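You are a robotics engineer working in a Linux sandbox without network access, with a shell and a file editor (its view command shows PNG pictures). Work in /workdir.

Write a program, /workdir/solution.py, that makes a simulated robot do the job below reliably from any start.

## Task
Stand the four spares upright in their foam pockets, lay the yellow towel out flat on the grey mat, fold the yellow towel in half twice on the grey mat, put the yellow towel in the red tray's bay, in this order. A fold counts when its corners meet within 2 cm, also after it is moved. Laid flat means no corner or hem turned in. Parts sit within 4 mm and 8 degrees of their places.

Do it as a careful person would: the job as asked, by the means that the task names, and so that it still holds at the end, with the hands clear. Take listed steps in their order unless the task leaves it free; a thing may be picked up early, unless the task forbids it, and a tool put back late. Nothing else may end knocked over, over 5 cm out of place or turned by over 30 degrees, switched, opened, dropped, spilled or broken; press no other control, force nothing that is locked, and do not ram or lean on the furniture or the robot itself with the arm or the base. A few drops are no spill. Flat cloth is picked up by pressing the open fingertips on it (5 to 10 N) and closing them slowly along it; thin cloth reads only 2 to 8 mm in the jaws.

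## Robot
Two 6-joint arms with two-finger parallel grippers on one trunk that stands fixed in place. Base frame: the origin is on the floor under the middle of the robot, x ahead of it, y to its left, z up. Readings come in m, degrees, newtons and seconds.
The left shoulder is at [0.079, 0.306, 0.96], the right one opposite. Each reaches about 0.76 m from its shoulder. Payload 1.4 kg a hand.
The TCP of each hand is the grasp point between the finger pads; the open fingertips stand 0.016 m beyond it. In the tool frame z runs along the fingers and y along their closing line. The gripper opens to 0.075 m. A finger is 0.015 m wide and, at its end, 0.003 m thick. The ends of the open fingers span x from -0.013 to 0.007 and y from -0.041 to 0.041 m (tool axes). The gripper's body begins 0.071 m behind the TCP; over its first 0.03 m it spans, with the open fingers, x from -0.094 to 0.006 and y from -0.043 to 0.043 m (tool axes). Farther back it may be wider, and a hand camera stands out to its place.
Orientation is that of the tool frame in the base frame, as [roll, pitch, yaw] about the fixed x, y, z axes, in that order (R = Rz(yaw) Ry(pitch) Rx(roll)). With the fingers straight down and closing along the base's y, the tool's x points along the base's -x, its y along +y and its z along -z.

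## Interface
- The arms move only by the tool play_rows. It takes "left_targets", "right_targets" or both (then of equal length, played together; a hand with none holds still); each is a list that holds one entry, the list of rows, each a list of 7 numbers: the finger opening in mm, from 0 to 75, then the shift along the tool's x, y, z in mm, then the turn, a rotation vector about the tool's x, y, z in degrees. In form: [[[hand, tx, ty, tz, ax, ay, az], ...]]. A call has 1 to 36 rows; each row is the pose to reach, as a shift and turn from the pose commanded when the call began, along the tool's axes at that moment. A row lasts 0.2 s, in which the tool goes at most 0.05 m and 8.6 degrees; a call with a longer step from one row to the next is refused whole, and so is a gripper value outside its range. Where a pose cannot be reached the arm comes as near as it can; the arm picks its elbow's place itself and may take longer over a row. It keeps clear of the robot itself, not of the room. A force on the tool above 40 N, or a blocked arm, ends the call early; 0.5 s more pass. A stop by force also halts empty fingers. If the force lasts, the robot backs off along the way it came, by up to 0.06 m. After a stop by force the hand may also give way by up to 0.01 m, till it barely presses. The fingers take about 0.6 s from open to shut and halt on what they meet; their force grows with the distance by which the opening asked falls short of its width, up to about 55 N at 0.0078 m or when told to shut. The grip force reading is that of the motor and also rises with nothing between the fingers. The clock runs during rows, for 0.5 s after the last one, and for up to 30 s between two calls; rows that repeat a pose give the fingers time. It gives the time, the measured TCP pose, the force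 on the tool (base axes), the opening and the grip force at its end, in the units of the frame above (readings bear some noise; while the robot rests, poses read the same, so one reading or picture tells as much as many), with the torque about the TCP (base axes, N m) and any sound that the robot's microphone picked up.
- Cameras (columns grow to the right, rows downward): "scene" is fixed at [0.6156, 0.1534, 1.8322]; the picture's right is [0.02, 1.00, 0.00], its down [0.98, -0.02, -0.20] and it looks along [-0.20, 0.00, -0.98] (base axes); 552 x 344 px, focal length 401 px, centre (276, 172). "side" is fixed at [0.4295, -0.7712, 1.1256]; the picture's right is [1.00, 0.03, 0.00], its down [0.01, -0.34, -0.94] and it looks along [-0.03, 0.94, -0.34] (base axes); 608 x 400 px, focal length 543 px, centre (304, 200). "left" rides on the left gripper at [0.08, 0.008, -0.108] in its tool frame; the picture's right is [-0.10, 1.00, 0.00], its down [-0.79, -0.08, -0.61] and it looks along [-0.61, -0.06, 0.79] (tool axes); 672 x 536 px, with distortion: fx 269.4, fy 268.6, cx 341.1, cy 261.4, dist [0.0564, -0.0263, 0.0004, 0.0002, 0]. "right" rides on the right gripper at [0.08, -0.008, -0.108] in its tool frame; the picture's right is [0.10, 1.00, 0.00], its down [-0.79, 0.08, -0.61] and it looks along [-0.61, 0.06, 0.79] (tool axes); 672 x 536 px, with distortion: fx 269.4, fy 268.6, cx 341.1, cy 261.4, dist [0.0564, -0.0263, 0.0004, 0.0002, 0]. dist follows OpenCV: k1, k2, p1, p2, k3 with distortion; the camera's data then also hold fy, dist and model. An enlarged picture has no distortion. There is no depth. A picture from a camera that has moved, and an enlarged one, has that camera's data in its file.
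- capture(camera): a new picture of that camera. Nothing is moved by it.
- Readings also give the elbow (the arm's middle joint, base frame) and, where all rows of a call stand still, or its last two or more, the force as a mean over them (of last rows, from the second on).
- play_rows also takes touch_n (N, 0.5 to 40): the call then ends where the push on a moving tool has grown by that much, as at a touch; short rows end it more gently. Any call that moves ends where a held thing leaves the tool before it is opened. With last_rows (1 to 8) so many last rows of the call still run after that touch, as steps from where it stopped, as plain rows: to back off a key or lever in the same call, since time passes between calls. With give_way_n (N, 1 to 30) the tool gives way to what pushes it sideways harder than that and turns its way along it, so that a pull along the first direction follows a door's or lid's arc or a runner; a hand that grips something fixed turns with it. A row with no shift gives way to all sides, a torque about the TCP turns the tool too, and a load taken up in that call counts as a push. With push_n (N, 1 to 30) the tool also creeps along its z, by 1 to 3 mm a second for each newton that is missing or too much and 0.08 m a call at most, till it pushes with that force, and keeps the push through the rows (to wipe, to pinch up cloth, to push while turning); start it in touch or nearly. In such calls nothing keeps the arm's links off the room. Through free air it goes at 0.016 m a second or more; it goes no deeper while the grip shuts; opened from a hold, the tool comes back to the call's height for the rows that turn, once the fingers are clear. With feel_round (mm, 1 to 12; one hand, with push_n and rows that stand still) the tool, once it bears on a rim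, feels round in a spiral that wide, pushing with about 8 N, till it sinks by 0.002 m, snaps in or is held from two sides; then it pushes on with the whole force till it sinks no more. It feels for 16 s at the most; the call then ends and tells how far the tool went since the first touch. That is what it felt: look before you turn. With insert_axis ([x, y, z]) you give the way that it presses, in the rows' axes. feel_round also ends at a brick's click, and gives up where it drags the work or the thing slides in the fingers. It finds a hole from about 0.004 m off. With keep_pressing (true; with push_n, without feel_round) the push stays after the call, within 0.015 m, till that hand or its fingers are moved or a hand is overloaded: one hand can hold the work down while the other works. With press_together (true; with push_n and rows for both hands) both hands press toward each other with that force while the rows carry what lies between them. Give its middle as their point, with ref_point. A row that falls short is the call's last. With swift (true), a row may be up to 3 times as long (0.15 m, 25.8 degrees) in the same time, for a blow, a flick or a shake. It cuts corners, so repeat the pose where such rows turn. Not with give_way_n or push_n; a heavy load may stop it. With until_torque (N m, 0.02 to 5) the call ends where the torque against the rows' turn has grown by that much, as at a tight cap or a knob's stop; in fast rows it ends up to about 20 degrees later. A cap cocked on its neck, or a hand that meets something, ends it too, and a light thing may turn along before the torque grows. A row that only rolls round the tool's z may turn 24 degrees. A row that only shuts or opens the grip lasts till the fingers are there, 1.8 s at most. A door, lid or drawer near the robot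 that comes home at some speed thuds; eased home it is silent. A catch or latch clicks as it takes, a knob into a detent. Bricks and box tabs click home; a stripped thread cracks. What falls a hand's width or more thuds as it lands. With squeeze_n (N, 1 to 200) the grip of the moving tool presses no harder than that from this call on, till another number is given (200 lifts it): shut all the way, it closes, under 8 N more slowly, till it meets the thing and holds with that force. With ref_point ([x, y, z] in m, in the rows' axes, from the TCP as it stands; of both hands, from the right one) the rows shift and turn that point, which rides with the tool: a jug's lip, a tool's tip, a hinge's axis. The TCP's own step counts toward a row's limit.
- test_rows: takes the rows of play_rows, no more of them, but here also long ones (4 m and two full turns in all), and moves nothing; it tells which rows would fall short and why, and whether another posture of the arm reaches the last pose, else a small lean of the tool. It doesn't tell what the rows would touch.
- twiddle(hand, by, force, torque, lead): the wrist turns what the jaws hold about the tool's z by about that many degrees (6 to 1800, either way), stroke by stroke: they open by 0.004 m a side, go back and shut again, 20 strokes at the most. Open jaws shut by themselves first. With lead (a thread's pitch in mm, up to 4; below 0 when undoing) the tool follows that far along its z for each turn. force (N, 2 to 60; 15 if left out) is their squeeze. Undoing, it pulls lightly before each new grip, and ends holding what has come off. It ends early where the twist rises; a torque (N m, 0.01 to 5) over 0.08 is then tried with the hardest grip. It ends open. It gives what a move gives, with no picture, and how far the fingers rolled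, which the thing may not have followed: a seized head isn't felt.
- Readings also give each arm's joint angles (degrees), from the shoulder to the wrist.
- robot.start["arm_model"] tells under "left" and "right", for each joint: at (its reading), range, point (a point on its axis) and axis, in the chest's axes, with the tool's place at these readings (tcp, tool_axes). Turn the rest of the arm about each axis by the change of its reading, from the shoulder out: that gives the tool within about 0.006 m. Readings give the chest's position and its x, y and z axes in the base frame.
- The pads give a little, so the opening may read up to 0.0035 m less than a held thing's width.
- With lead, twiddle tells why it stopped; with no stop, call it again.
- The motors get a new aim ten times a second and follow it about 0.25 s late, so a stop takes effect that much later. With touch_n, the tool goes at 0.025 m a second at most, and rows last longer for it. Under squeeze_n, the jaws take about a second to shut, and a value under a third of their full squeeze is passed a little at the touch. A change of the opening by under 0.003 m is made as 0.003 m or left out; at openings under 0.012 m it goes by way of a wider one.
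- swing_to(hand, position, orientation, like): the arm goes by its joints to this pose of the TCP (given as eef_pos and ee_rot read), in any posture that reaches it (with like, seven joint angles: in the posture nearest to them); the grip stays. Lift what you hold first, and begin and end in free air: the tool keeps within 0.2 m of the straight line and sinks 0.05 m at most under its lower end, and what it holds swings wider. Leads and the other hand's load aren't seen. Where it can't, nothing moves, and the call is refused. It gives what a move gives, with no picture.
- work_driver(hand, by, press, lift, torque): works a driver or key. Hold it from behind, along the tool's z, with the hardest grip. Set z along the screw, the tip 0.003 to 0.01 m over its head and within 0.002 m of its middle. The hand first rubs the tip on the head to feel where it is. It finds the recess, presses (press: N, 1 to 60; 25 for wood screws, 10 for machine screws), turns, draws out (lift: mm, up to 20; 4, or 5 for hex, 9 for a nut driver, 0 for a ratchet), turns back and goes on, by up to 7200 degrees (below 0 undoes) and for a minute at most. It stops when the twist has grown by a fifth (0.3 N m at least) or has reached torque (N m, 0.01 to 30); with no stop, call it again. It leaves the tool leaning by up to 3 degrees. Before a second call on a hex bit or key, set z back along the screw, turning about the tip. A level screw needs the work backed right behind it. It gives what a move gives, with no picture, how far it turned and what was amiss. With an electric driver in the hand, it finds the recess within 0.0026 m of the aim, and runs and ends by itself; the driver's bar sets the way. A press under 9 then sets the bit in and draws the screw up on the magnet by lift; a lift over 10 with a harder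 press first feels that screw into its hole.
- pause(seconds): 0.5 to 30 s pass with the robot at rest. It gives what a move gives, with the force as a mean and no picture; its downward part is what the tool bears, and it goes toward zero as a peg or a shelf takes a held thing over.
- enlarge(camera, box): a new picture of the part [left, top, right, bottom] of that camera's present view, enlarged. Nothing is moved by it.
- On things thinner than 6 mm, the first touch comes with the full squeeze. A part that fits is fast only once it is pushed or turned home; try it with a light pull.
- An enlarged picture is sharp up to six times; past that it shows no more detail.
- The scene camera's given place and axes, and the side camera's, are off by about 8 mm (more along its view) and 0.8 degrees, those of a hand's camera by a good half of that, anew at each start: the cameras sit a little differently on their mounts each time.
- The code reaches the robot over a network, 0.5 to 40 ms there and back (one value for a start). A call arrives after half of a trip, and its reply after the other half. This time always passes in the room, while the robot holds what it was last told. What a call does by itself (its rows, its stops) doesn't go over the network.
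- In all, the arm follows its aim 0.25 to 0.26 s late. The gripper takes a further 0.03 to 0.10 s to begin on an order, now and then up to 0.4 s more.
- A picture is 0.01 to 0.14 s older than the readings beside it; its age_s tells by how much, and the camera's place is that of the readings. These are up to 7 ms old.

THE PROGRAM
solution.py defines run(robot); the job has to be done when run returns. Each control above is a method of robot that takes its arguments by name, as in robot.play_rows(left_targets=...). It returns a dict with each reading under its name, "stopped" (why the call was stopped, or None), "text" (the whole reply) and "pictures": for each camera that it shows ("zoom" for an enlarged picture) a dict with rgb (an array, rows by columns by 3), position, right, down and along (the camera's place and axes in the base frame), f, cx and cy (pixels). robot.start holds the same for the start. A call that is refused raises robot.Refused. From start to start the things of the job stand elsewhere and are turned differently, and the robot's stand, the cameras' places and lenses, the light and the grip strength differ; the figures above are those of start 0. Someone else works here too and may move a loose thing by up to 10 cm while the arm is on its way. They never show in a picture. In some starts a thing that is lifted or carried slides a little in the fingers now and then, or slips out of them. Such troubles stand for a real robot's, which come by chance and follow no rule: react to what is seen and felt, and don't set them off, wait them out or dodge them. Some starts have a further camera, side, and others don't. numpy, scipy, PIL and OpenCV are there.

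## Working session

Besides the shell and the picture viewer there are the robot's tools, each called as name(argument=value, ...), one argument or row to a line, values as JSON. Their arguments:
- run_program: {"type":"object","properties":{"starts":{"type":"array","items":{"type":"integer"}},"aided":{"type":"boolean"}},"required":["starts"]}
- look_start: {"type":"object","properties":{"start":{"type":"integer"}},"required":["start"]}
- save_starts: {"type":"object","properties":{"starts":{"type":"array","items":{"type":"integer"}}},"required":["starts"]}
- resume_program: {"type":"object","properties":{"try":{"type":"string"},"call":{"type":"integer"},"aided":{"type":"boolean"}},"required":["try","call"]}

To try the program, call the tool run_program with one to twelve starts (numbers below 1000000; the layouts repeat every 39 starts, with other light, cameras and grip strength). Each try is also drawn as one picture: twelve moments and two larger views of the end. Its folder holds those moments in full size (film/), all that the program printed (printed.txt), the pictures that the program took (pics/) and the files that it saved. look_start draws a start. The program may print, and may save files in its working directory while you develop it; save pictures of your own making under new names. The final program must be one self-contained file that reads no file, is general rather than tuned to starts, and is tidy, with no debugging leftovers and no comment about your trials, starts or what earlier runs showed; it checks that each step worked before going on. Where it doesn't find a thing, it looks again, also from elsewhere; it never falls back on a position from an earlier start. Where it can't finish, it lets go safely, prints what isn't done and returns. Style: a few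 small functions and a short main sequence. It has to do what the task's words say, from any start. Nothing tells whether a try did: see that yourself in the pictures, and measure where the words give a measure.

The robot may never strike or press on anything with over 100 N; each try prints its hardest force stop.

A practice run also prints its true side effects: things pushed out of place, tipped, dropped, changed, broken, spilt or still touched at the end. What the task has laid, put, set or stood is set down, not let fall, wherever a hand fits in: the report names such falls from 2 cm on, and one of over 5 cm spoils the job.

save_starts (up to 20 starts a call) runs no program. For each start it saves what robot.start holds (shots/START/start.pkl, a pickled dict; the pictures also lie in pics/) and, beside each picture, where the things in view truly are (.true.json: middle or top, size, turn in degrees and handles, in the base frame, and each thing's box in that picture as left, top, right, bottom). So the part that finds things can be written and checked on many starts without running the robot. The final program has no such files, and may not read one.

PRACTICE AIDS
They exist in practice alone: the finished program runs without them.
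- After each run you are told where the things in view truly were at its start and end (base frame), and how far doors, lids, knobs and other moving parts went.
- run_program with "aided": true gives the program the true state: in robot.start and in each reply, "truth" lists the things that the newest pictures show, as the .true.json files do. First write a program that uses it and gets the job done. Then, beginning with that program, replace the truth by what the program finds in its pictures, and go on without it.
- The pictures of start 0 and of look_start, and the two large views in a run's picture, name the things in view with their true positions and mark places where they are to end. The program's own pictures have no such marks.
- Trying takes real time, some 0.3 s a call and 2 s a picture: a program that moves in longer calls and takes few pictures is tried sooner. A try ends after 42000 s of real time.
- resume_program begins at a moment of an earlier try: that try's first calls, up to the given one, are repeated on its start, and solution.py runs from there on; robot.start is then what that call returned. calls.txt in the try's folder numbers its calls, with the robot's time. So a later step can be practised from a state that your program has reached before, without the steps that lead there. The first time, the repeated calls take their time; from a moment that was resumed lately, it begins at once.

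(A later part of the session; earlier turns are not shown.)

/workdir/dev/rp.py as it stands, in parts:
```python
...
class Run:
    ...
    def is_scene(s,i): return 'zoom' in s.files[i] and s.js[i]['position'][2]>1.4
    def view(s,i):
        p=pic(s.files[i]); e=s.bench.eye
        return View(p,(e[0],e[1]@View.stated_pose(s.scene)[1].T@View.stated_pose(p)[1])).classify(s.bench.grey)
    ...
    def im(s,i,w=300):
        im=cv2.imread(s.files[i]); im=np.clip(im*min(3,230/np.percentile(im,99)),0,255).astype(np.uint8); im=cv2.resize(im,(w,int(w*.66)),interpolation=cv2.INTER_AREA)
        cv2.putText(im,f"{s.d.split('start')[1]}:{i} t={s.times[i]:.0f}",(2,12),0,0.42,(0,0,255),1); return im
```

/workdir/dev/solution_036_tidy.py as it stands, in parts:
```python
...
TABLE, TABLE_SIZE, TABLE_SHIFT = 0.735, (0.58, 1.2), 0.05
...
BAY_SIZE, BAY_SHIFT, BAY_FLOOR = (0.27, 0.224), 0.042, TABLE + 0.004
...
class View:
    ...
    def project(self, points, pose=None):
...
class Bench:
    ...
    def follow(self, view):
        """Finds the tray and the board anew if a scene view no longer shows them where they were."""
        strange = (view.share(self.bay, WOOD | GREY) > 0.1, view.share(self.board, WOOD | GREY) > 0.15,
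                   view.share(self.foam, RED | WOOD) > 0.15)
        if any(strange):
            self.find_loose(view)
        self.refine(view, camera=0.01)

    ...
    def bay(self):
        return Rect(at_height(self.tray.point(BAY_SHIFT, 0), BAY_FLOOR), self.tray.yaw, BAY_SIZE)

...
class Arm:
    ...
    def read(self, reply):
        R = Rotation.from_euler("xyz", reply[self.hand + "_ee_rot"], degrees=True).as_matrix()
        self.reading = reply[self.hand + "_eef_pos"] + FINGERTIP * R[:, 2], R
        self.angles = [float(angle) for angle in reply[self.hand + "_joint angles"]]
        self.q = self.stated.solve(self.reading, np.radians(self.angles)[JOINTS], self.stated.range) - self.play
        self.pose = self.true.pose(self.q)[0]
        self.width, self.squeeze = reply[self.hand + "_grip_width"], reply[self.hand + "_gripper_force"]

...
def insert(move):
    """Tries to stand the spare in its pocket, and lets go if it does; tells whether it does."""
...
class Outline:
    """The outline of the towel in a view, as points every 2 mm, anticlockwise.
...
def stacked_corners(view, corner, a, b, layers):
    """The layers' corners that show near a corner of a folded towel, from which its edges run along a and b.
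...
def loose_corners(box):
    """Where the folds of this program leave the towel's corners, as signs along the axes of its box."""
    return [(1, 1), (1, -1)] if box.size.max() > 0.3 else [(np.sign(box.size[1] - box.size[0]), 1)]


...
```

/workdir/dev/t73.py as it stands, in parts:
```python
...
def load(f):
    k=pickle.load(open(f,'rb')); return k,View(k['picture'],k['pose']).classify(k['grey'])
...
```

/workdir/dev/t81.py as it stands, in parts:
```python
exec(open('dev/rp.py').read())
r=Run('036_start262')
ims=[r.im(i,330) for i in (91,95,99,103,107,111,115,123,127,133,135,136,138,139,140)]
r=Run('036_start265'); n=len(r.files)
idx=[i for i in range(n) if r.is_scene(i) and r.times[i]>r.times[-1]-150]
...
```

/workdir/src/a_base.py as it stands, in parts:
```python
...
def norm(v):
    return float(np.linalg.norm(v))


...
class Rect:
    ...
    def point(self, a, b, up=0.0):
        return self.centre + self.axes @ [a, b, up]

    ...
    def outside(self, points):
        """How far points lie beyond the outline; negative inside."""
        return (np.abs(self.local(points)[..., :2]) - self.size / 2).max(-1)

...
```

View /workdir/v/a.png

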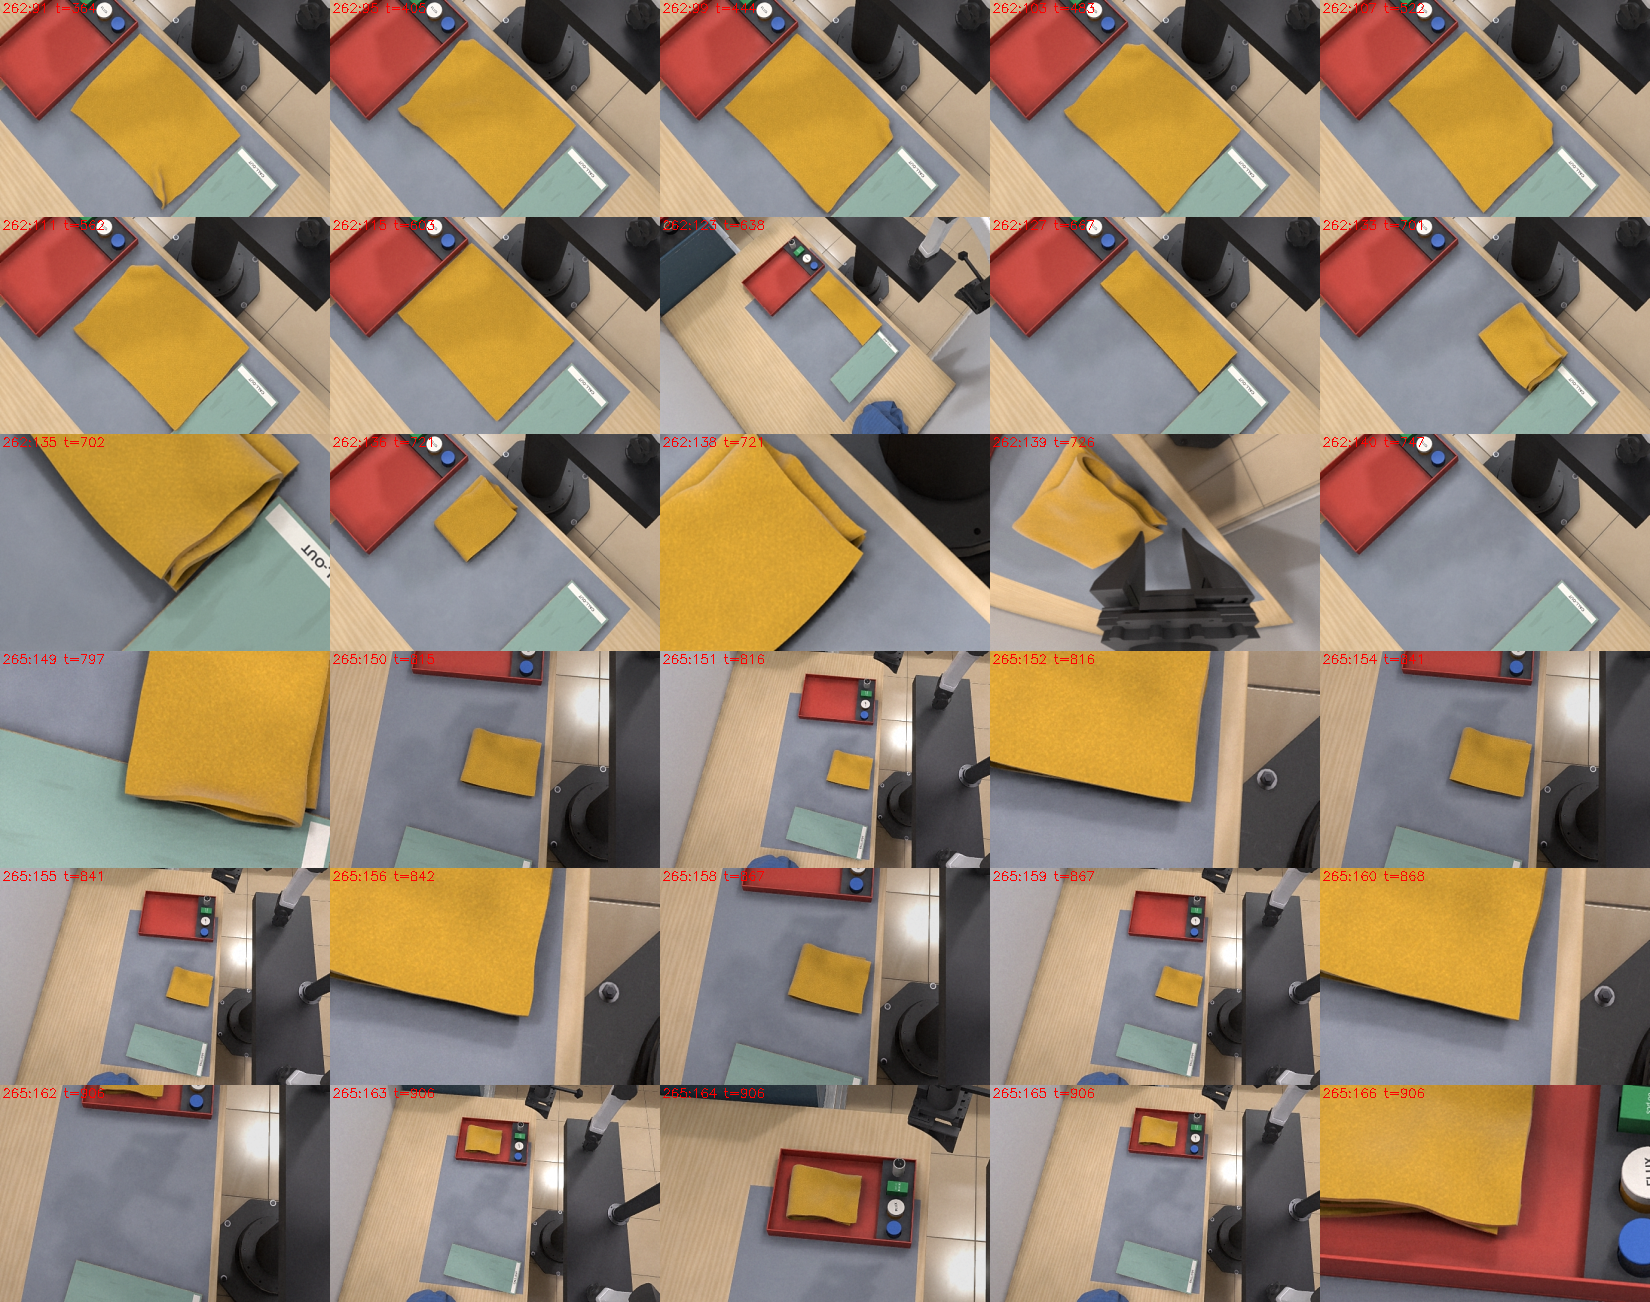

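View /workdir/v/b.png

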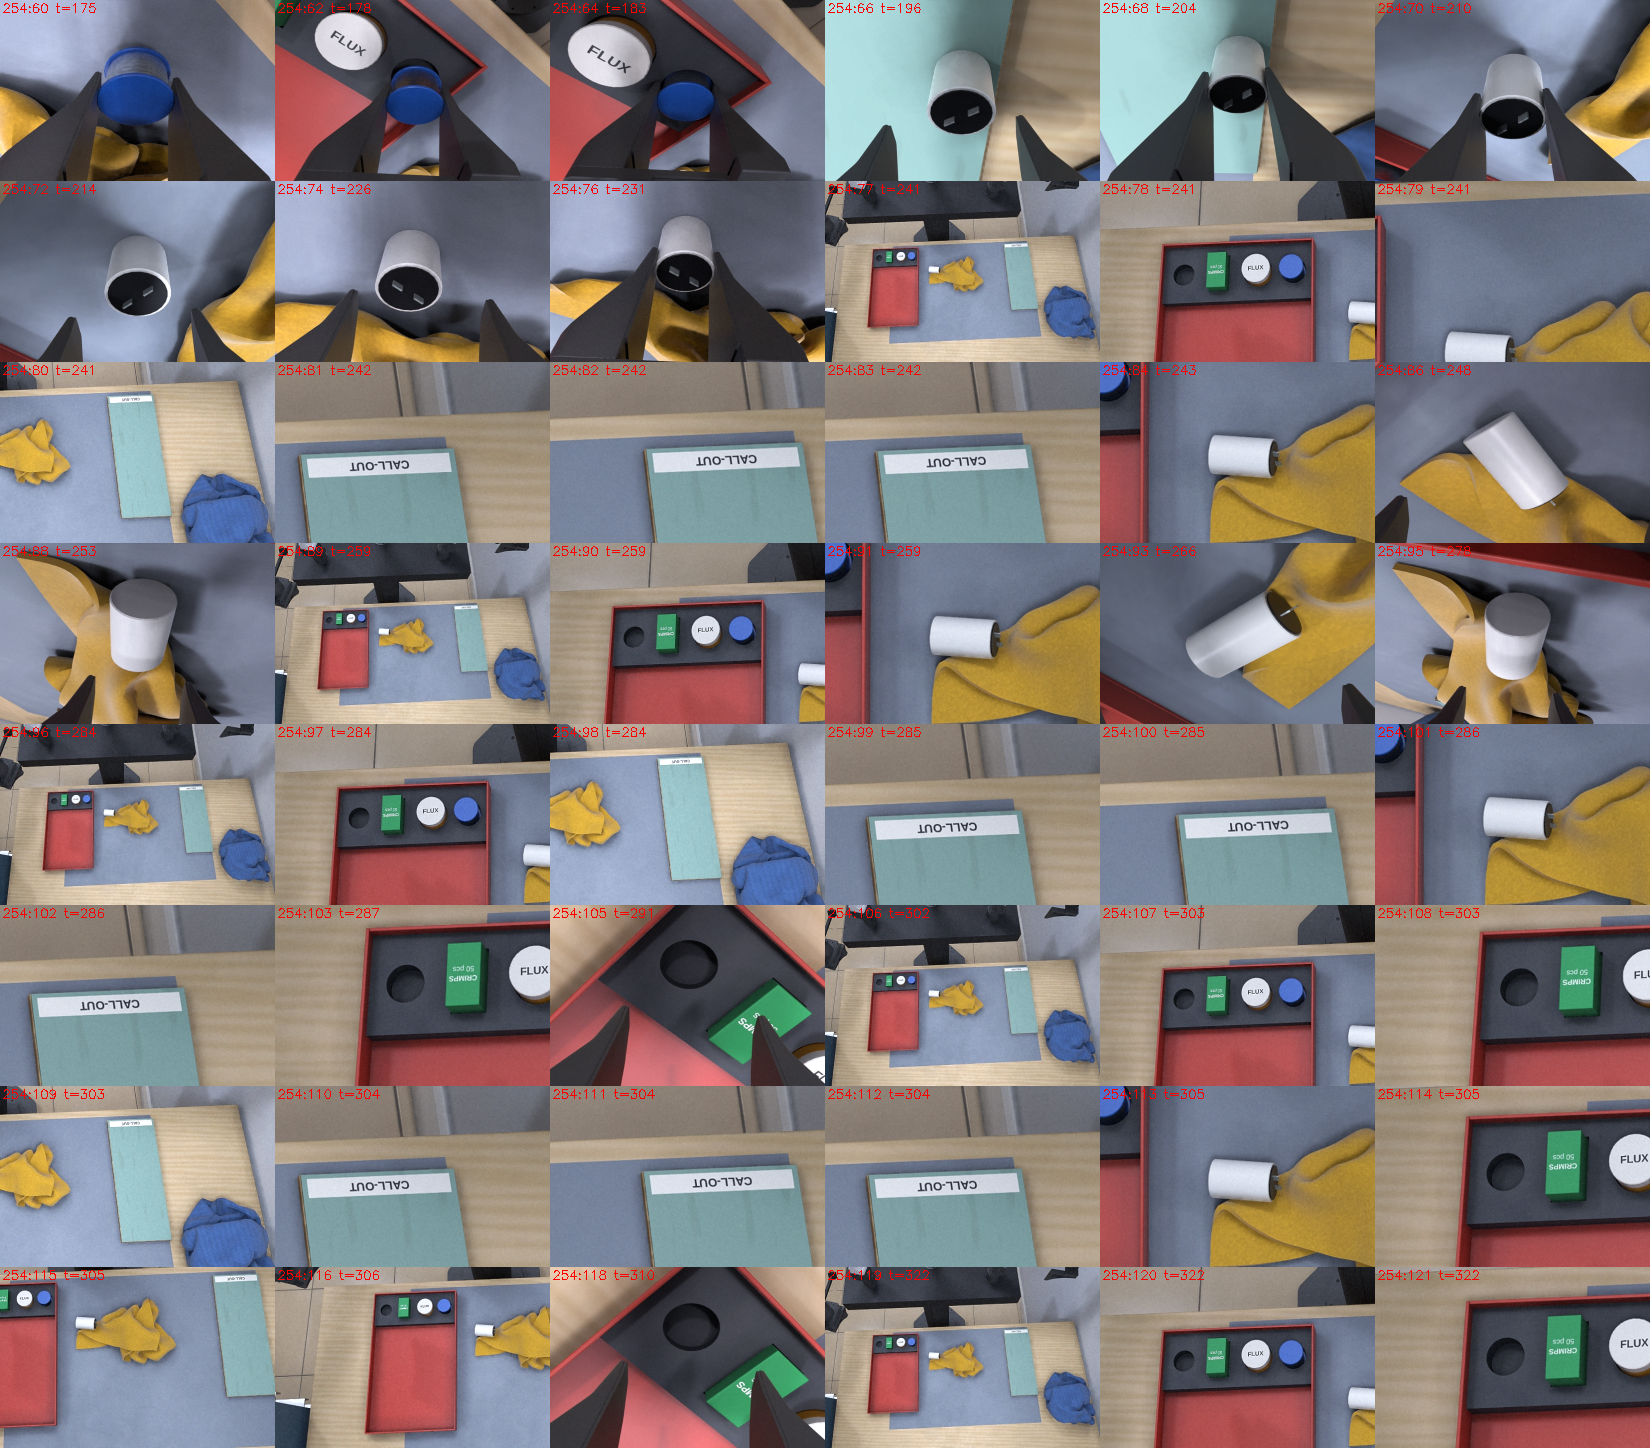

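```bash
cd /workdir; cat > dev/t83.py <<'E'
exec(open('dev/rp.py').read())
FIN={'036_start250':10,'036_start247':13,'036_start234':14,'036_start242':15,'036_start238':18,'036_start270':20,'036_start258':21,'036_start266':22,'036_start265':30,'035_start206':8.5,'035_start208':11,'035_start197':12,'035_start209':17.5,'035_start226':18.4,'035_start205':24}
part=int(sys.argv[1]); res={}
for d in sorted(FIN,key=FIN.get)[part::2]:
    r=Run(d); n=len(r.files); found=[]
    for i in range(n-1,20,-1):
        if all(r.is_scene(k) for k in (i,i-1,i-2)) and r.js[i]['f']>2.2*r.js[i-2]['f'] and r.js[i-2]['f']>1.1*r.js[i-1]['f']:
            try: o=Outline(r.view(i-2))
            except Trouble: continue
            box=o.box()
            if box.size.max()>.3: break
            if box.size.max()<.17: continue
            r.bench.follow(r.view(i-1))
            signs=loose_corners(box)[0]; corner,(a,b)=box.point(*box.size*signs/2),-box.axes.T[:2]*np.reshape(signs,(2,1)); corner[2]=BAY_FLOOR if r.bench.bay.outside(corner)<0 else TABLE
            v=r.view(i); pts=stacked_corners(v,corner,a,b,4); L,W=(a,b) if box.size[0]>box.size[1] else (b,a)
            u,w=np.meshgrid(np.arange(-.01,.05,.0003),np.arange(-.01,.05,.0003)); G=corner+u[...,None]*L+w[...,None]*W+.012*Z
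            px=v.project(G).astype(np.float32); im=cv2.remap(v.picture['rgb'][...,::-1].copy(),px[...,0],px[...,1],cv2.INTER_LINEAR); im=np.clip(im*min(3,235/np.percentile(im,99)),0,255).astype(np.uint8)
            P=np.array([[(p-corner)@L,(p-corner)@W] for p in pts])*1000; D=P[0]-P[1:].min(0)
            cv2.putText(im,f"{d[-3:]} {FIN[d]}",(60,190),0,0.6,(0,0,255),2)
            found.append((im,f"D {D.round()} m {max(norm(p-q) for p in P for q in P):.0f} box {(np.sort(box.size)*1000).round()}"))
    found=found[::-1]; res[d]=(FIN[d],[found[0],found[-2],found[-1]],len(found))
pickle.dump(res,open(f'/tmp/r{part}.pkl','wb'))
E
python dev/t83.py 0 & python dev/t83.py 1; wait; python - <<'E'
import pickle,cv2,sys,numpy as np
sys.path.insert(0,'/workdir')
R={**pickle.load(open('/tmp/r0.pkl','rb')),**pickle.load(open('/tmp/r1.pkl','rb'))}
cols=[]
for d,(f,fo,n) in sorted(R.items(),key=lambda t:t[1][0]):
    print(d[-3:],f,n,' | '.join(t for _,t in fo)); cols.append(np.vstack([im[:200,:200] for im,_ in fo]))
cols.append(cols[0]*0)
cv2.imwrite('/workdir/v/a.png',np.vstack([np.hstack(cols[:8]),np.hstack(cols[8:16])]))
E
```

```text
206 8.5 3 D [16.  6.] m 16 box [140. 191.] | D [17.  1.] m 18 box [141. 190.] | D [2. 9.] m 9 box [153. 190.]
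250 10 3 D [16. 11.] m 16 box [138. 194.] | D [17. 10.] m 17 box [141. 195.] | D [8. 2.] m 9 box [144. 192.]
208 11 3 D [19.  4.] m 20 box [141. 193.] | D [14.  5.] m 15 box [140. 193.] | D [10. -3.] m 11 box [149. 194.]
197 12 3 D [16.  7.] m 17 box [137. 194.] | D [16.  4.] m 16 box [138. 193.] | D [13. -5.] m 14 box [143. 189.]
247 13 3 D [12. -7.] m 14 box [141. 193.] | D [15. -8.] m 18 box [140. 194.] | D [ 8. -6.] m 15 box [153. 194.]
234 14 3 D [16. -1.] m 18 box [144. 191.] | D [17. -5.] m 21 box [142. 191.] | D [ 8. -7.] m 18 box [151. 194.]
242 15 3 D [16. 11.] m 16 box [141. 196.] | D [14.  8.] m 14 box [143. 194.] | D [2. 7.] m 18 box [155. 197.]
209 17.5 3 D [15.  2.] m 16 box [143. 193.] | D [17.  0.] m 17 box [143. 193.] | D [4. 5.] m 7 box [155. 199.]
238 18 3 D [4. 0.] m 4 box [139. 192.] | D [ 5. -2.] m 6 box [143. 196.] | D [ 6. -2.] m 18 box [144. 197.]
226 18.4 3 D [10.  7.] m 11 box [144. 188.] | D [11.  8.] m 13 box [144. 189.] | D [8. 9.] m 10 box [163. 195.]
270 20 3 D [12.  6.] m 13 box [138. 194.] | D [8. 3.] m 8 box [139. 193.] | D [5. 3.] m 14 box [150. 196.]
258 21 3 D [15.  5.] m 15 box [145. 196.] | D [13.  4.] m 13 box [140. 195.] | D [ 9. -2.] m 11 box [144. 197.]
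266 22 3 D [13. 12.] m 14 box [139. 195.] | D [6. 8.] m 11 box [137. 194.] | D [2. 5.] m 5 box [143. 199.]
205 24 3 D [17.  8.] m 18 box [142. 195.] | D [19.  7.] m 19 box [146. 195.] | D [7. 0.] m 7 box [152. 193.]
265 30 5 D [-1.  2.] m 3 box [147. 188.] | D [ 2. -3.] m 5 box [145. 191.] | D [-1.  1.] m 19 box [158. 184.]
```

```bash
cd /workdir && cat src/l_main.py && cat dev/ed.py
```

```text
# ---------------------------------------------------------------- the job

def misfit(rig, box, signs, layers, covered):
    """How far apart the layers' corners lie at a corner of the towel's box, the covered ones included."""
    corner, (a, b) = box.point(*box.size * signs / 2), -box.axes.T[:2] * np.reshape(signs, (2, 1))
    corner[2] = BAY_FLOOR if rig.bench.bay.outside(corner) < 0 else TABLE
    points = stacked_corners(rig.overview(corner + 0.03 * (a + b), 0.08), corner, a, b, layers)
    seen = max(norm((p - q)[:2]) for p in points for q in points)  #dbg
    points += [point for point in covered if norm(point - corner) < 0.08]
    measured(rig, corner, layers, seen, points)  #dbg
    return max(norm((p - q)[:2]) for p in points for q in points)


def is_folded(rig, outline, size, covered, tolerance):
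    """Whether the towel shows as a full rectangle of this size, whose loose corners meet.

    Corners that the fold has covered can lie far back only if the rectangle is too large."""
    box = outline.box()
    excess = np.sort(box.size) - size
    note("folded?", (excess * 1000).round(1), round(outline.area / np.prod(box.size), 3))  #dbg
    if excess.min() < -0.012 or excess.max() > tolerance or outline.area < 0.86 * np.prod(box.size):
        return False
    loose, covered = loose_corners(box), covered if excess.max() > 0.004 else []
    return all(misfit(rig, box, signs, 4 // len(loose), covered) < tolerance for signs in loose)


def next_step(rig, outline, steps, covered):
    """The step that the towel needs as it lies after these steps, or None if it is done."""
    last, tolerance = steps[-1], min(0.019, 0.016 + 0.001 * steps.count(fold_away))
    if rig.bench.bay.outside(outline.points).max() < 0.004 and last is stow:
        return None if is_folded(rig, outline, BUNDLE, covered, tolerance + 0.003) else spread_towel
    if rig.bench.mat.outside(outline.points).max() < 0.003:
        play = {fold_across: 0.002, turn_bundle: 0.004, stow: 0.002}
        if last in play and is_folded(rig, outline, BUNDLE, covered, tolerance + play[last]):
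            return stow if outline.box().size[0] > outline.box().size[1] else turn_bundle
        if last in (fold_away, fold_across) and is_folded(rig, outline, STRIP, covered, tolerance):
            return fold_across
        if lies_flat(outline):
            return fold_away
    return spread_towel


def map_for_cloth(rig):
    wide = rig.overview(rig.bench.mat.centre, 0.5)
    rig.bench.follow(wide)
    rig.terrain = Terrain(rig.bench, rig.spares).including(rig.spares)
    rig.terrain.heap_up(wide, NAVY, 0.14)


def put_towel_away(rig):
    """Spreads, folds and stows the towel, and starts over where a look shows that a step has failed."""
    steps, covered = [None], []
    for _ in range(30):
        try:
            put_down(rig)
            outline = see_towel(rig)
            map_for_cloth(rig)
            step, covered = next_step(rig, outline, steps, covered), []
            inspect(rig, steps[-1], outline)  #dbg
            if step is None:
                return True
            steps.append(spread_towel if steps[-3:] == [step] * 3 else step)
            if rig.t > PATIENCE + (0 if steps[-1] is spread_towel else 330):
                break
            note("STEP", steps[-1].__name__, rig.t)  #dbg
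            covered = steps[-1](rig, outline) or []
        except SETBACKS as trouble:
            print("Trying again:", trouble)
            note("TROUBLE", rig.t, trouble)  #dbg
    return False


def clear_hands(rig):
    """Sets down what is still held, opens the hands and takes them aside."""
    with contextlib.suppress(Trouble):
        put_down(rig)
    with contextlib.suppress(Trouble):
        rig.grip(HANDS, 0.04)
        rig.park()


def run(robot):
    rig, spares_stand, towel_stowed = Rig(robot), False, False
    try:
        rig.get_bearings()
        spares_stand = stand_spares(rig)
        towel_stowed = spares_stand and put_towel_away(rig)
        note("RESULT", spares_stand, towel_stowed, rig.t)  #dbg
        spares_stand = spares_stand and stand_spares(rig)
    except SETBACKS as trouble:
        print("Giving up:", trouble)
    finally:
        clear_hands(rig)
    if not spares_stand:
        print("Not done: not all four spares stand in their pockets.")
    if not towel_stowed:
        print("Not done: the towel does not lie folded in the bay.")
def sub(f,a,b):
    f='/workdir/'+(f if '/' in f else __import__('glob').glob(f'/workdir/src/{f}_*.py')[0][9:]); s=open(f).read(); assert s.count(a)==1,(f,s.count(a),a); open(f,'w').write(s.replace(a,b))
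def cut(f,a,z,b):
    """Replaces from a up to (not including) z."""
    f='/workdir/'+(f if '/' in f else __import__('glob').glob(f'/workdir/src/{f}_*.py')[0][9:]); s=open(f).read(); assert s.count(a)==1,(f,s.count(a),a); i=s.index(a); j=s.index(z,i+1) if z else len(s); open(f,'w').write(s[:i]+b+s[j:])
```

```bash
cd /workdir && cat src/k_folds.py && cat src/i_cloth.py
```

```text
# ---------------------------------------------------------------- folding and stowing

# A fold's way: its length, its points as shares of that along and up, and the hand's last lean and height.
FIRST_FOLD = 0.235, ((0.2, 0.5), (0.5, 0.48), (0.78, 0.3), (0.93, 0.15)), 0.5, 0.011
SECOND_FOLD = 0.33, ((0.2, 0.3), (0.5, 0.5), (0.75, 0.38), (0.93, 0.14)), 0.95, 0.019
STRIP, BUNDLE = (0.141, 0.381), (0.144, 0.194)


def lay_over(rig, goals, across, fold):
    """Carries the held cloth across in an arch and lets go of it at the goals.

    The fingers come to point back along the cloth, so that its hem is not bent up."""
    ways, ends, (reach, points, lean, height) = {}, {}, fold
    for hand, (b, R) in goals.items():
        a = b - max(reach, (b - rig.arm[hand].pose[0]) @ across) * across
        arch = [(a + (b - a) * along + reach * up * Z, leaning(R, -across, lean * min(1, 1.4 * along)))
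                for along, up in points]
        ways[hand] = [pose for pose in arch if (pose[0] - rig.arm[hand].pose[0]) @ across > 0]
        ends[hand] = b + height * Z, leaning(R, -across, lean)
    carry(rig, ways, step=0.025)
    glance(rig, "arched")  #dbg
    for hand in goals:
        rig.look(hand)
    carry(rig, ends, step=0.01)
    rig.settle(ends, 0.004)
    glance(rig, "placed"); note("   lean", [np.degrees(np.arcsin(-rig.arm[h].pose[1][:, 2] @ across)).round() for h in ends])  #dbg
    let_go(rig, {hand: across for hand in ends})
    glance(rig, "let go")  #dbg


def fold_away(rig, outline):
    """Lifts the near long side, draws the towel toward the robot, and lays that side on the far one."""
    ahead, left, _ = outline.box().axes.T
    near = {hand: outline.tip(SIDE[hand] * left - ahead) for hand in HANDS}
    pinches = [Pinch(rig, hand, outline.nearest(near[hand] - INSET * SIDE[hand] * left), ahead, SIDE[hand] * left,
                     tab=tab, steady=True) for hand, tab in zip(HANDS, (0.0195, 0.0155))]
    take(rig, *pinches)
    span = norm(rig.arm["left"].pose[0] - rig.arm["right"].pose[0])
    drawn = np.array([max(0.24, rig.bench.mat.corners()[:, 0].min() - 0.045), work_centre(rig)[1], TABLE + 0.14])
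    turns = {pinch.hand: hand_down(X * np.sign(pinch.closing[0])) for pinch in pinches}
    carry(rig, {hand: [(drawn + [out, SIDE[hand] * span / 2, 0], turns[hand]) for out in (0.07, 0)] for hand in HANDS},
          step=0.025)
    outline, goals = Outline(rig.overview(work_centre(rig) - 0.08 * X, 0.24)), {}
    glance(rig, "drawn")  #dbg
    ends = {hand: outline.tip(SIDE[hand] * Y + 1.5 * X) for hand in HANDS}
    if abs(norm(ends["left"] - ends["right"]) - TOWEL_SIZE[1] - 0.006) > 0.02:
        raise Trouble("the towel's far corners are not in view")
    left = unit(ends["left"] - ends["right"])
    ahead, middle = np.cross(left, Z), at_height((ends["left"] + ends["right"]) / 2, TABLE)
    for hand, short in zip(HANDS, (-0.004, 0.0115)):
        goal = middle + (SIDE[hand] * (span / 2 + 0.002) + 0.005) * left - short * ahead
        goals[hand] = goal, turn(Z * bearing(ahead)) @ turns[hand]
        note("FOLD", hand, "start", rel(rig, near[hand]), "end", rel(rig, ends[hand]), "b", rel(rig, goal), "w", rig.arm[hand].width)  #dbg
    lay_over(rig, goals, ahead, FIRST_FOLD)
    return list(ends.values())


def fold_across(rig, outline):
    """Folds the right end of the strip onto the left one; a little short, as carrying draws the upper layers on.

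    The hand keeps the pitch of its pinch, so that the hem is not twisted."""
    ahead, left, _ = outline.box().axes.T

    def end(side):
        return outline.nearest(outline.tip(ahead + side * left) - 0.062 * ahead)

    ways = (Pinch(rig, "left", end(-1), left, layers=2, tab=0.03, steady=True, shove=shove, cost=min(0.64, 40 * shove))
            for shove in (0, 0.016))
    pinch = min(ways, key=lambda way: way.cost)
    while pinch.cost > 1.3 and pinch.shove < 0.12:
        pinch = Pinch(rig, "left", end(-1), left, layers=2, tab=0.03, steady=True, shove=pinch.shove + 0.02, cost=0.64)
    note("FOLD left start", rel(rig, end(-1)), "end", rel(rig, end(1)), "shove", pinch.shove, pinch.cost)  #dbg
    take(rig, pinch)
    if pinch.shove > 0.016:
        outline = see_towel(rig, [], end(1))
    goal = at_height(end(1), TABLE) - 0.016 * left + 0.003 * ahead
    note("FOLD left b", rel(rig, goal), "w", rig.arm["left"].width)  #dbg
    lay_over(rig, {"left": (goal, hand_down(pinch.closing, pinch.pitch))}, left, SECOND_FOLD)
    return [outline.tip(ahead + left)]


def turn_bundle(rig, outline):
    """Presses on the folded towel and slides it round, so that the right hand reaches its loose corners."""
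    box, bench = outline.box(), rig.bench
    goal = Rect([max(0.27, bench.mat.corners()[:, 0].min() + 0.015) + BUNDLE[1] / 2,
                 max(-0.02, bench.tray.corners()[:, 1].max() + 0.04 + BUNDLE[0] / 2), TABLE],
                bench.bay.yaw + np.pi / 2, BUNDLE)
    diagonal = unit([*box.size, 0])
    hold = np.r_[box.size / 2, 4 * LAYER] - 0.0615 * diagonal, hand_down(diagonal)
    way = [compose((at_height(box.centre + (goal.centre - box.centre) * shift, TABLE - 0.002),
                    turn(Z * (box.yaw + (goal.yaw - box.yaw) * twist))), hold)
           for shift, twist in ((0, 0), (0.25, 0), (0.5, 0.4), (0.75, 0.8), (1, 1))]
    rig.travel({"left": raised(way[0], 0.045)}, opening=0.075)
    rig.move({"left": way[0]}, step=0.012)
    rig.move({"left": way[1:]}, step=0.018, forces={"left": -4 * Z})
    rig.lift(["left"], 0.05, step=0.02)


def stow(rig, outline):
    """Takes the folded towel by its four loose corners, hangs it over the bay and lays it in."""
    box, bay = outline.box(), rig.bench.bay
    ahead, left, _ = box.axes.T
    hem = outline.nearest(outline.tip(left - ahead) - 0.028 * left)
    pinch = Pinch(rig, "right", hem, ahead, -left, layers=4, tab=0.04, steady=True)
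    take(rig, pinch)
    length = at_height(box.point(box.size[0] / 2, 0) - pinch.pose(0)[0], 0)

    def arc(*points):
        p, R = pinch.pose(0)
        return {"right": [(p + along * length + up * norm(length) * Z, R) for along, up in points]}

    carry(rig, arc((0.2, 0.36), (0.45, 0.8), (0.55, 1.38)), step=0.025)
    spin = turn(Z * (bay.yaw - box.yaw))
    pinch.hem = bay.point(0.008, 0) + spin @ at_height(pinch.hem - box.centre, 0)
    pinch.inward, pinch.closing, length = spin @ pinch.inward, spin @ pinch.closing, spin @ length
    carry(rig, arc((0.95, 1.38)), step=0.025)
    carry(rig, arc((0.95, 1.05), (0.85, 0.88), (0.5, 0.58), (0.1, 0.24), (0, 0.12)), step=0.02)
    pinch.scoop = 0.78
    undo(rig, pinch)
    glance(rig, "left")  #dbg


# ---------------------------------------------------------------- taking cloth

INSET = 0.014           # how far from a corner its hem is pinched
PRESS, PUSH = 7.0, 3.0  # newtons, down on the cloth and along it


def leaning(R, toward, lean):
    """A hand that is turned so that its fingers point this much more toward a level direction."""
    return turn(np.cross(toward, Z) * lean) @ R


class Pinch:
    """A way to take a hem: one finger on the mat outside it, the other pressing on the cloth, tab beyond it.

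    The hand's camera is to point to the side of camera if it can. In a steady pinch the hand follows the
    closing, so that the pressing finger keeps its place; on several layers it also leans over as it closes,
    so that the other finger stays on the mat and gets under them all. With a shove, the pressing finger
    first draws the hem that far inward, to make room for the other."""

    def __init__(self, rig, hand, hem, inward, camera=None, layers=1, tab=0.024, steady=False, shove=0.0, cost=0.0):
        arm, gap = rig.arm[hand], 0.007 if steady else 0.011
        self.hand, self.layers, self.tab, self.steady, self.shove, self.cost = hand, layers, tab, steady, shove, np.inf
        self.inward, self.thickness = unit(at_height(inward, 0)), layers * LAYER + 0.001 * (layers > 1)
        self.hem = at_height(hem + shove * self.inward, rig.terrain.at(hem + 0.01 * self.inward))
        self.scoop = 0.44 * (layers > 1)
        camera, ways = arm.base - self.hem if camera is None else camera, []
        for closing in (self.inward, -self.inward):
            wrong_side = hand_down(closing)[:, 0] @ camera < 0
            for pitch, lean in itertools.product(np.arange(-5, 6) * 0.14, (0, 0.1, 0.2, -0.1)[:4 - (layers > 1)]):
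                price = cost + abs(pitch) + 3 * abs(lean) + wrong_side
                ways.append((price, closing, pitch, lean + np.arctan2(self.thickness, tab + gap)))
        for price, self.closing, self.pitch, self.lean in sorted(ways, key=first):
            self.opening = (tab + gap) / np.cos(self.lean)
            (p, R), body = self.pose(), hand_points(round(self.opening, 3))
            poses = [(p, R)] + [self.landing()] * (shove > 0)
            if (min(rig.terrain.gaps(placed(pose, body), 0.005).min() for pose in poses) > -0.006
                    and all(map(arm.reaches, poses)) and arm.reaches((p + 0.02 * (self.inward + Z), R), 0.06)):
                self.cost = price
                break

    def pose(self, width=1.0):
        """The hand's pose when the fingers have closed to this width."""
        width = np.clip(width, max(0.006, self.thickness), self.opening) if self.steady else self.opening
        lean = max(self.lean, min(np.arcsin(self.thickness / width), self.scoop))
        drop = np.sin(lean) * width / 2
        up = max(drop, self.thickness - drop) + abs(np.sin(self.pitch)) * 0.008
        return (self.hem + self.inward * (self.tab - np.cos(lean) * width / 2) + up * Z,
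                leaning(hand_down(self.closing, self.pitch), self.inward, lean))

    def landing(self):
        """The pose in which the hand comes down; for a shove, that is on the pressing finger alone."""
        change = -np.r_[self.shove * self.inward, min(0.6, 25 * self.shove) * np.cross(self.inward, Z)]
        return shifted(self.pose(), change, self.hem + self.tab * self.inward + self.thickness * Z)

    def check(self, view):
        """Makes sure by the hand's view that the towel is still there; a steady pinch takes its hem from it."""
        steps = np.arange(-0.025, 0.025, 0.0005)
        line = self.hem + LAYER * Z + np.outer(steps - self.shove, self.inward)
        yellow = view.classes_at(view.project(line)) == YELLOW
        note("   hem", round(steps[yellow.argmax()] * 1000, 1), yellow.mean().round(2))  #dbg
        if not yellow.any() or self.steady and yellow.all():
            raise Trouble("the towel is not where it was seen")
        if self.steady and abs(steps[yellow.argmax()]) < 0.012:
            self.hem = self.hem + steps[yellow.argmax()] * self.inward


def hem_pinch(rig, hand, corner, edge, **options):
    """The pinch of one of a corner's edges, close to the corner."""
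    inward = corner.inward - edge * (corner.inward @ edge)
    return Pinch(rig, hand, corner.point + INSET * edge, inward, **options)


def corner_pinch(rig, hand, corner):
    """The easiest way for this hand to take the corner."""
    ways = [Pinch(rig, hand, corner.point, corner.inward, tab=0.03)]
    if ways[0].cost > 0.3:
        ways += [hem_pinch(rig, hand, corner, edge, cost=0.15) for edge in corner.edges]
    return min(ways, key=lambda pinch: pinch.cost)


def holds_cloth(arm, layers=1):
    """Whether the fingers are shut on that many layers, which give by 0.02 mm for each newton."""
    return arm.opening == 0 and arm.width + 2e-5 * arm.squeeze > {1: 0.002, 2: 0.00415, 4: 0.0081}[layers]


def check_hold(rig, hands):
    if not all(holds_cloth(rig.arm[hand]) for hand in hands):
        raise Trouble("the towel is not in the fingers")


def shove_hem(rig, pinch):
    """Draws the hem inward with the pressing finger, and sets the other one down outside it."""
    rig.move({pinch.hand: pinch.landing()}, forces={pinch.hand: -0.5 * PRESS * Z})
    rig.move({pinch.hand: pinch.pose()}, step=0.003, forces={pinch.hand: PUSH * pinch.inward - 0.5 * PRESS * Z})
    pinch.hem = pinch.hem + pinch.inward * (pinch.inward @ (rig.arm[pinch.hand].pose[0] - pinch.pose()[0]))
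    rig.look(pinch.hand); glance(rig, "shoved")  #dbg


def close_on_cloth(rig, pinches):
    """Presses the open fingers down and closes them slowly, with a push for the finger that rubs on the mat."""
    steps = int((max(pinch.opening for pinch in pinches) - 0.014) / 0.004) + 1
    press = np.r_[0.5, 0.85, 0.9, 0.9, np.linspace(0.9, 1.1, steps + 4)] * PRESS
    push = np.r_[0, 0, 0, 0, [PUSH] * (steps + 4)]
    paths, openings, forces = {}, {}, {}
    for pinch in pinches:
        arm = rig.arm[pinch.hand]
        lower = min(0, (arm.pose[0] - pinch.pose()[0])[2]) - 0.0015
        widths = np.r_[[pinch.opening] * 4, np.linspace(pinch.opening, 0.014, steps + 1), 0, 0, 0]
        paths[pinch.hand] = [arm.true.solve(raised(pinch.pose(w), lower), arm.q, arm.true.safe) for w in widths]
        openings[pinch.hand] = widths
        forces[pinch.hand] = np.outer(push * (pinch.layers > 1), pinch.inward) - np.outer(press, Z)
    rig.play(paths, openings, forces)
    rig.grip(list(paths), 0.0, squeeze_n=200)


def undo(rig, *pinches):
    """Opens pinches the way they were closed, so that the cloth lies down where it is, and lifts the hands."""
    rig.move({pinch.hand: raised(pinch.pose(0), 0.005) for pinch in pinches}, step=0.012)
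    glance(rig, "placed")  #dbg
    paths, openings = {}, {}
    for pinch in pinches:
        arm, openings[pinch.hand] = rig.arm[pinch.hand], np.linspace(0.014, pinch.opening + 0.004, 8)
        paths[pinch.hand] = [arm.true.solve(raised(pinch.pose(width), 0.005), arm.q, arm.true.safe)
                             for width in openings[pinch.hand]]
    rig.play(paths, openings)
    rig.lift(list(paths), 0.055, step=0.02)


def reach_for(rig, pinches):
    """Brings the open fingers down on the hems, and makes sure that nothing holds them up on the way."""
    def above(height):
        return {pinch.hand: raised(pinch.landing(), height) for pinch in pinches}

    for pinch in pinches:
        rig.arm[pinch.hand].opening = pinch.opening
        note("pinch", pinch.hand, rel(rig, pinch.hem), pinch.inward, round(pinch.cost, 2), pinch.steady, pinch.tab, "pitch", round(np.degrees(pinch.pitch)), "lean", round(np.degrees(pinch.lean)))  #dbg
    rig.travel(above(0.06), squeeze_n=200)
    for pinch in pinches:
        pinch.check(rig.look(pinch.hand))
    for height, step, tolerance in ((0.016, 0.02, 0.012), (0.0, 0.007, 0.018)):
        rig.move(above(height), step)
        if height:
            rig.settle(above(height), 0.006)
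        if any(norm(rig.arm[hand].pose[0] - goal[0]) > tolerance for hand, goal in above(height).items()):
            rig.lift(list(above(0)), 0.04)
            raise Trouble("the hand did not get to the towel's hem")


def take(rig, *pinches):
    """Carries out pinches and lifts the cloth a little."""
    if any(pinch.cost == np.inf for pinch in pinches):
        raise Trouble("the towel's hem cannot be reached")
    reach_for(rig, pinches)
    try:
        if pinches[0].shove:
            shove_hem(rig, pinches[0])
        close_on_cloth(rig, pinches)
        if pinches[0].steady: glance(rig, "closed")  #dbg
        lifted = {p.hand: (rig.arm[p.hand].pose[0] + 0.03 * Z + 0.012 * p.inward, p.pose(0)[1]) for p in pinches}
        rig.move(lifted, step=0.015)
        note("   held", [(rig.arm[p.hand].width, rig.arm[p.hand].squeeze) for p in pinches])  #dbg
        if not all(holds_cloth(rig.arm[pinch.hand], pinch.layers) for pinch in pinches):
            raise Trouble("the pinch missed the towel or one of its layers")
    except Trouble:
        undo(rig, *pinches)
        raise


def carry(rig, ways, step=0.03):
    rig.move(ways, step)
    check_hold(rig, ways)


def let_go(rig, outward):
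    """Opens the hands by and by as they go up and outward, so that the ends that they held lie down."""
    rig.grip(list(outward), max(rig.arm[hand].width for hand in outward) + 0.013)
    ways, away = {}, ((0.004, 0.007), (0.008, 0.016), (0.016, 0.035), (0.016, 0.06))
    for hand, direction in outward.items():
        p, R = rig.arm[hand].pose[0], rig.arm[hand].aim[1]
        back = unit(Z + max(0.0, direction @ R[:, 2] / R[2, 2]) * direction)
        ways[hand] = [(p + out * direction + up * back, R) for out, up in away]
    rig.move({hand: way[0] for hand, way in ways.items()}, step=0.015)
    rig.move({hand: way[1:] for hand, way in ways.items()}, step=0.015, opening=0.03)


def put_down(rig):
    """Lowers whatever part of the towel is still held onto the middle of the mat, and lets go."""
    holding = [hand for hand in HANDS if holds_cloth(rig.arm[hand])]
    for hand in holding[:1]:
        rig.grip([OTHER[hand]], 0.03)
        rig.park([OTHER[hand]])
        (p, R), middle = rig.arm[hand].pose, work_centre(rig) - 0.03 * X
        rig.move({hand: [(at_height(p, max(p[2], TABLE + 0.3)), R), (middle - 0.08 * SIDE[hand] * Y + 0.42 * Z, R),
                         (middle + 0.12 * SIDE[hand] * Y + 0.025 * Z, R)]})
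        rig.missed.append(at_height(rig.arm[hand].pose[0] + 0.01 * SIDE[hand] * Y, TABLE))
        let_go(rig, {hand: SIDE[hand] * Y})


def work_centre(rig):
    """Where the towel is to lie: on the mat, near the robot, clear of the tray and, if there is room, of the board."""
    bench = rig.bench
    near, right = max(0.30, bench.mat.corners()[:, 0].min() + 0.02), bench.tray.corners()[:, 1].max()
    room = bench.board.corners()[:, 1].min() - 0.012 - TOWEL_SIZE[1] - right
    gap = np.clip(room, 0.027, 0.055) if room > 0.01 else 0.045
    return np.array([near + TOWEL_SIZE[0] / 2, right + gap + TOWEL_SIZE[1] / 2, TABLE])


def see_towel(rig, free=HANDS, near=None):
    """Parks the free hands and finds the towel's outline, in a view that holds all of it."""
    rig.park(free)
    view = rig.overview(work_centre(rig) - 0.03 * X, 0.27)
    outline = Outline(view, near=near) if np.mean(view.classes == YELLOW) > 0.01 else None
    if not outline or not view.holds(view.project(outline.points), 3).all():
        outline = Outline(rig.overview(Outline(rig.overview(work_centre(rig), 0.55)).box().centre, 0.27), near=near)
    report(rig, outline)  #dbg
    return outline
```

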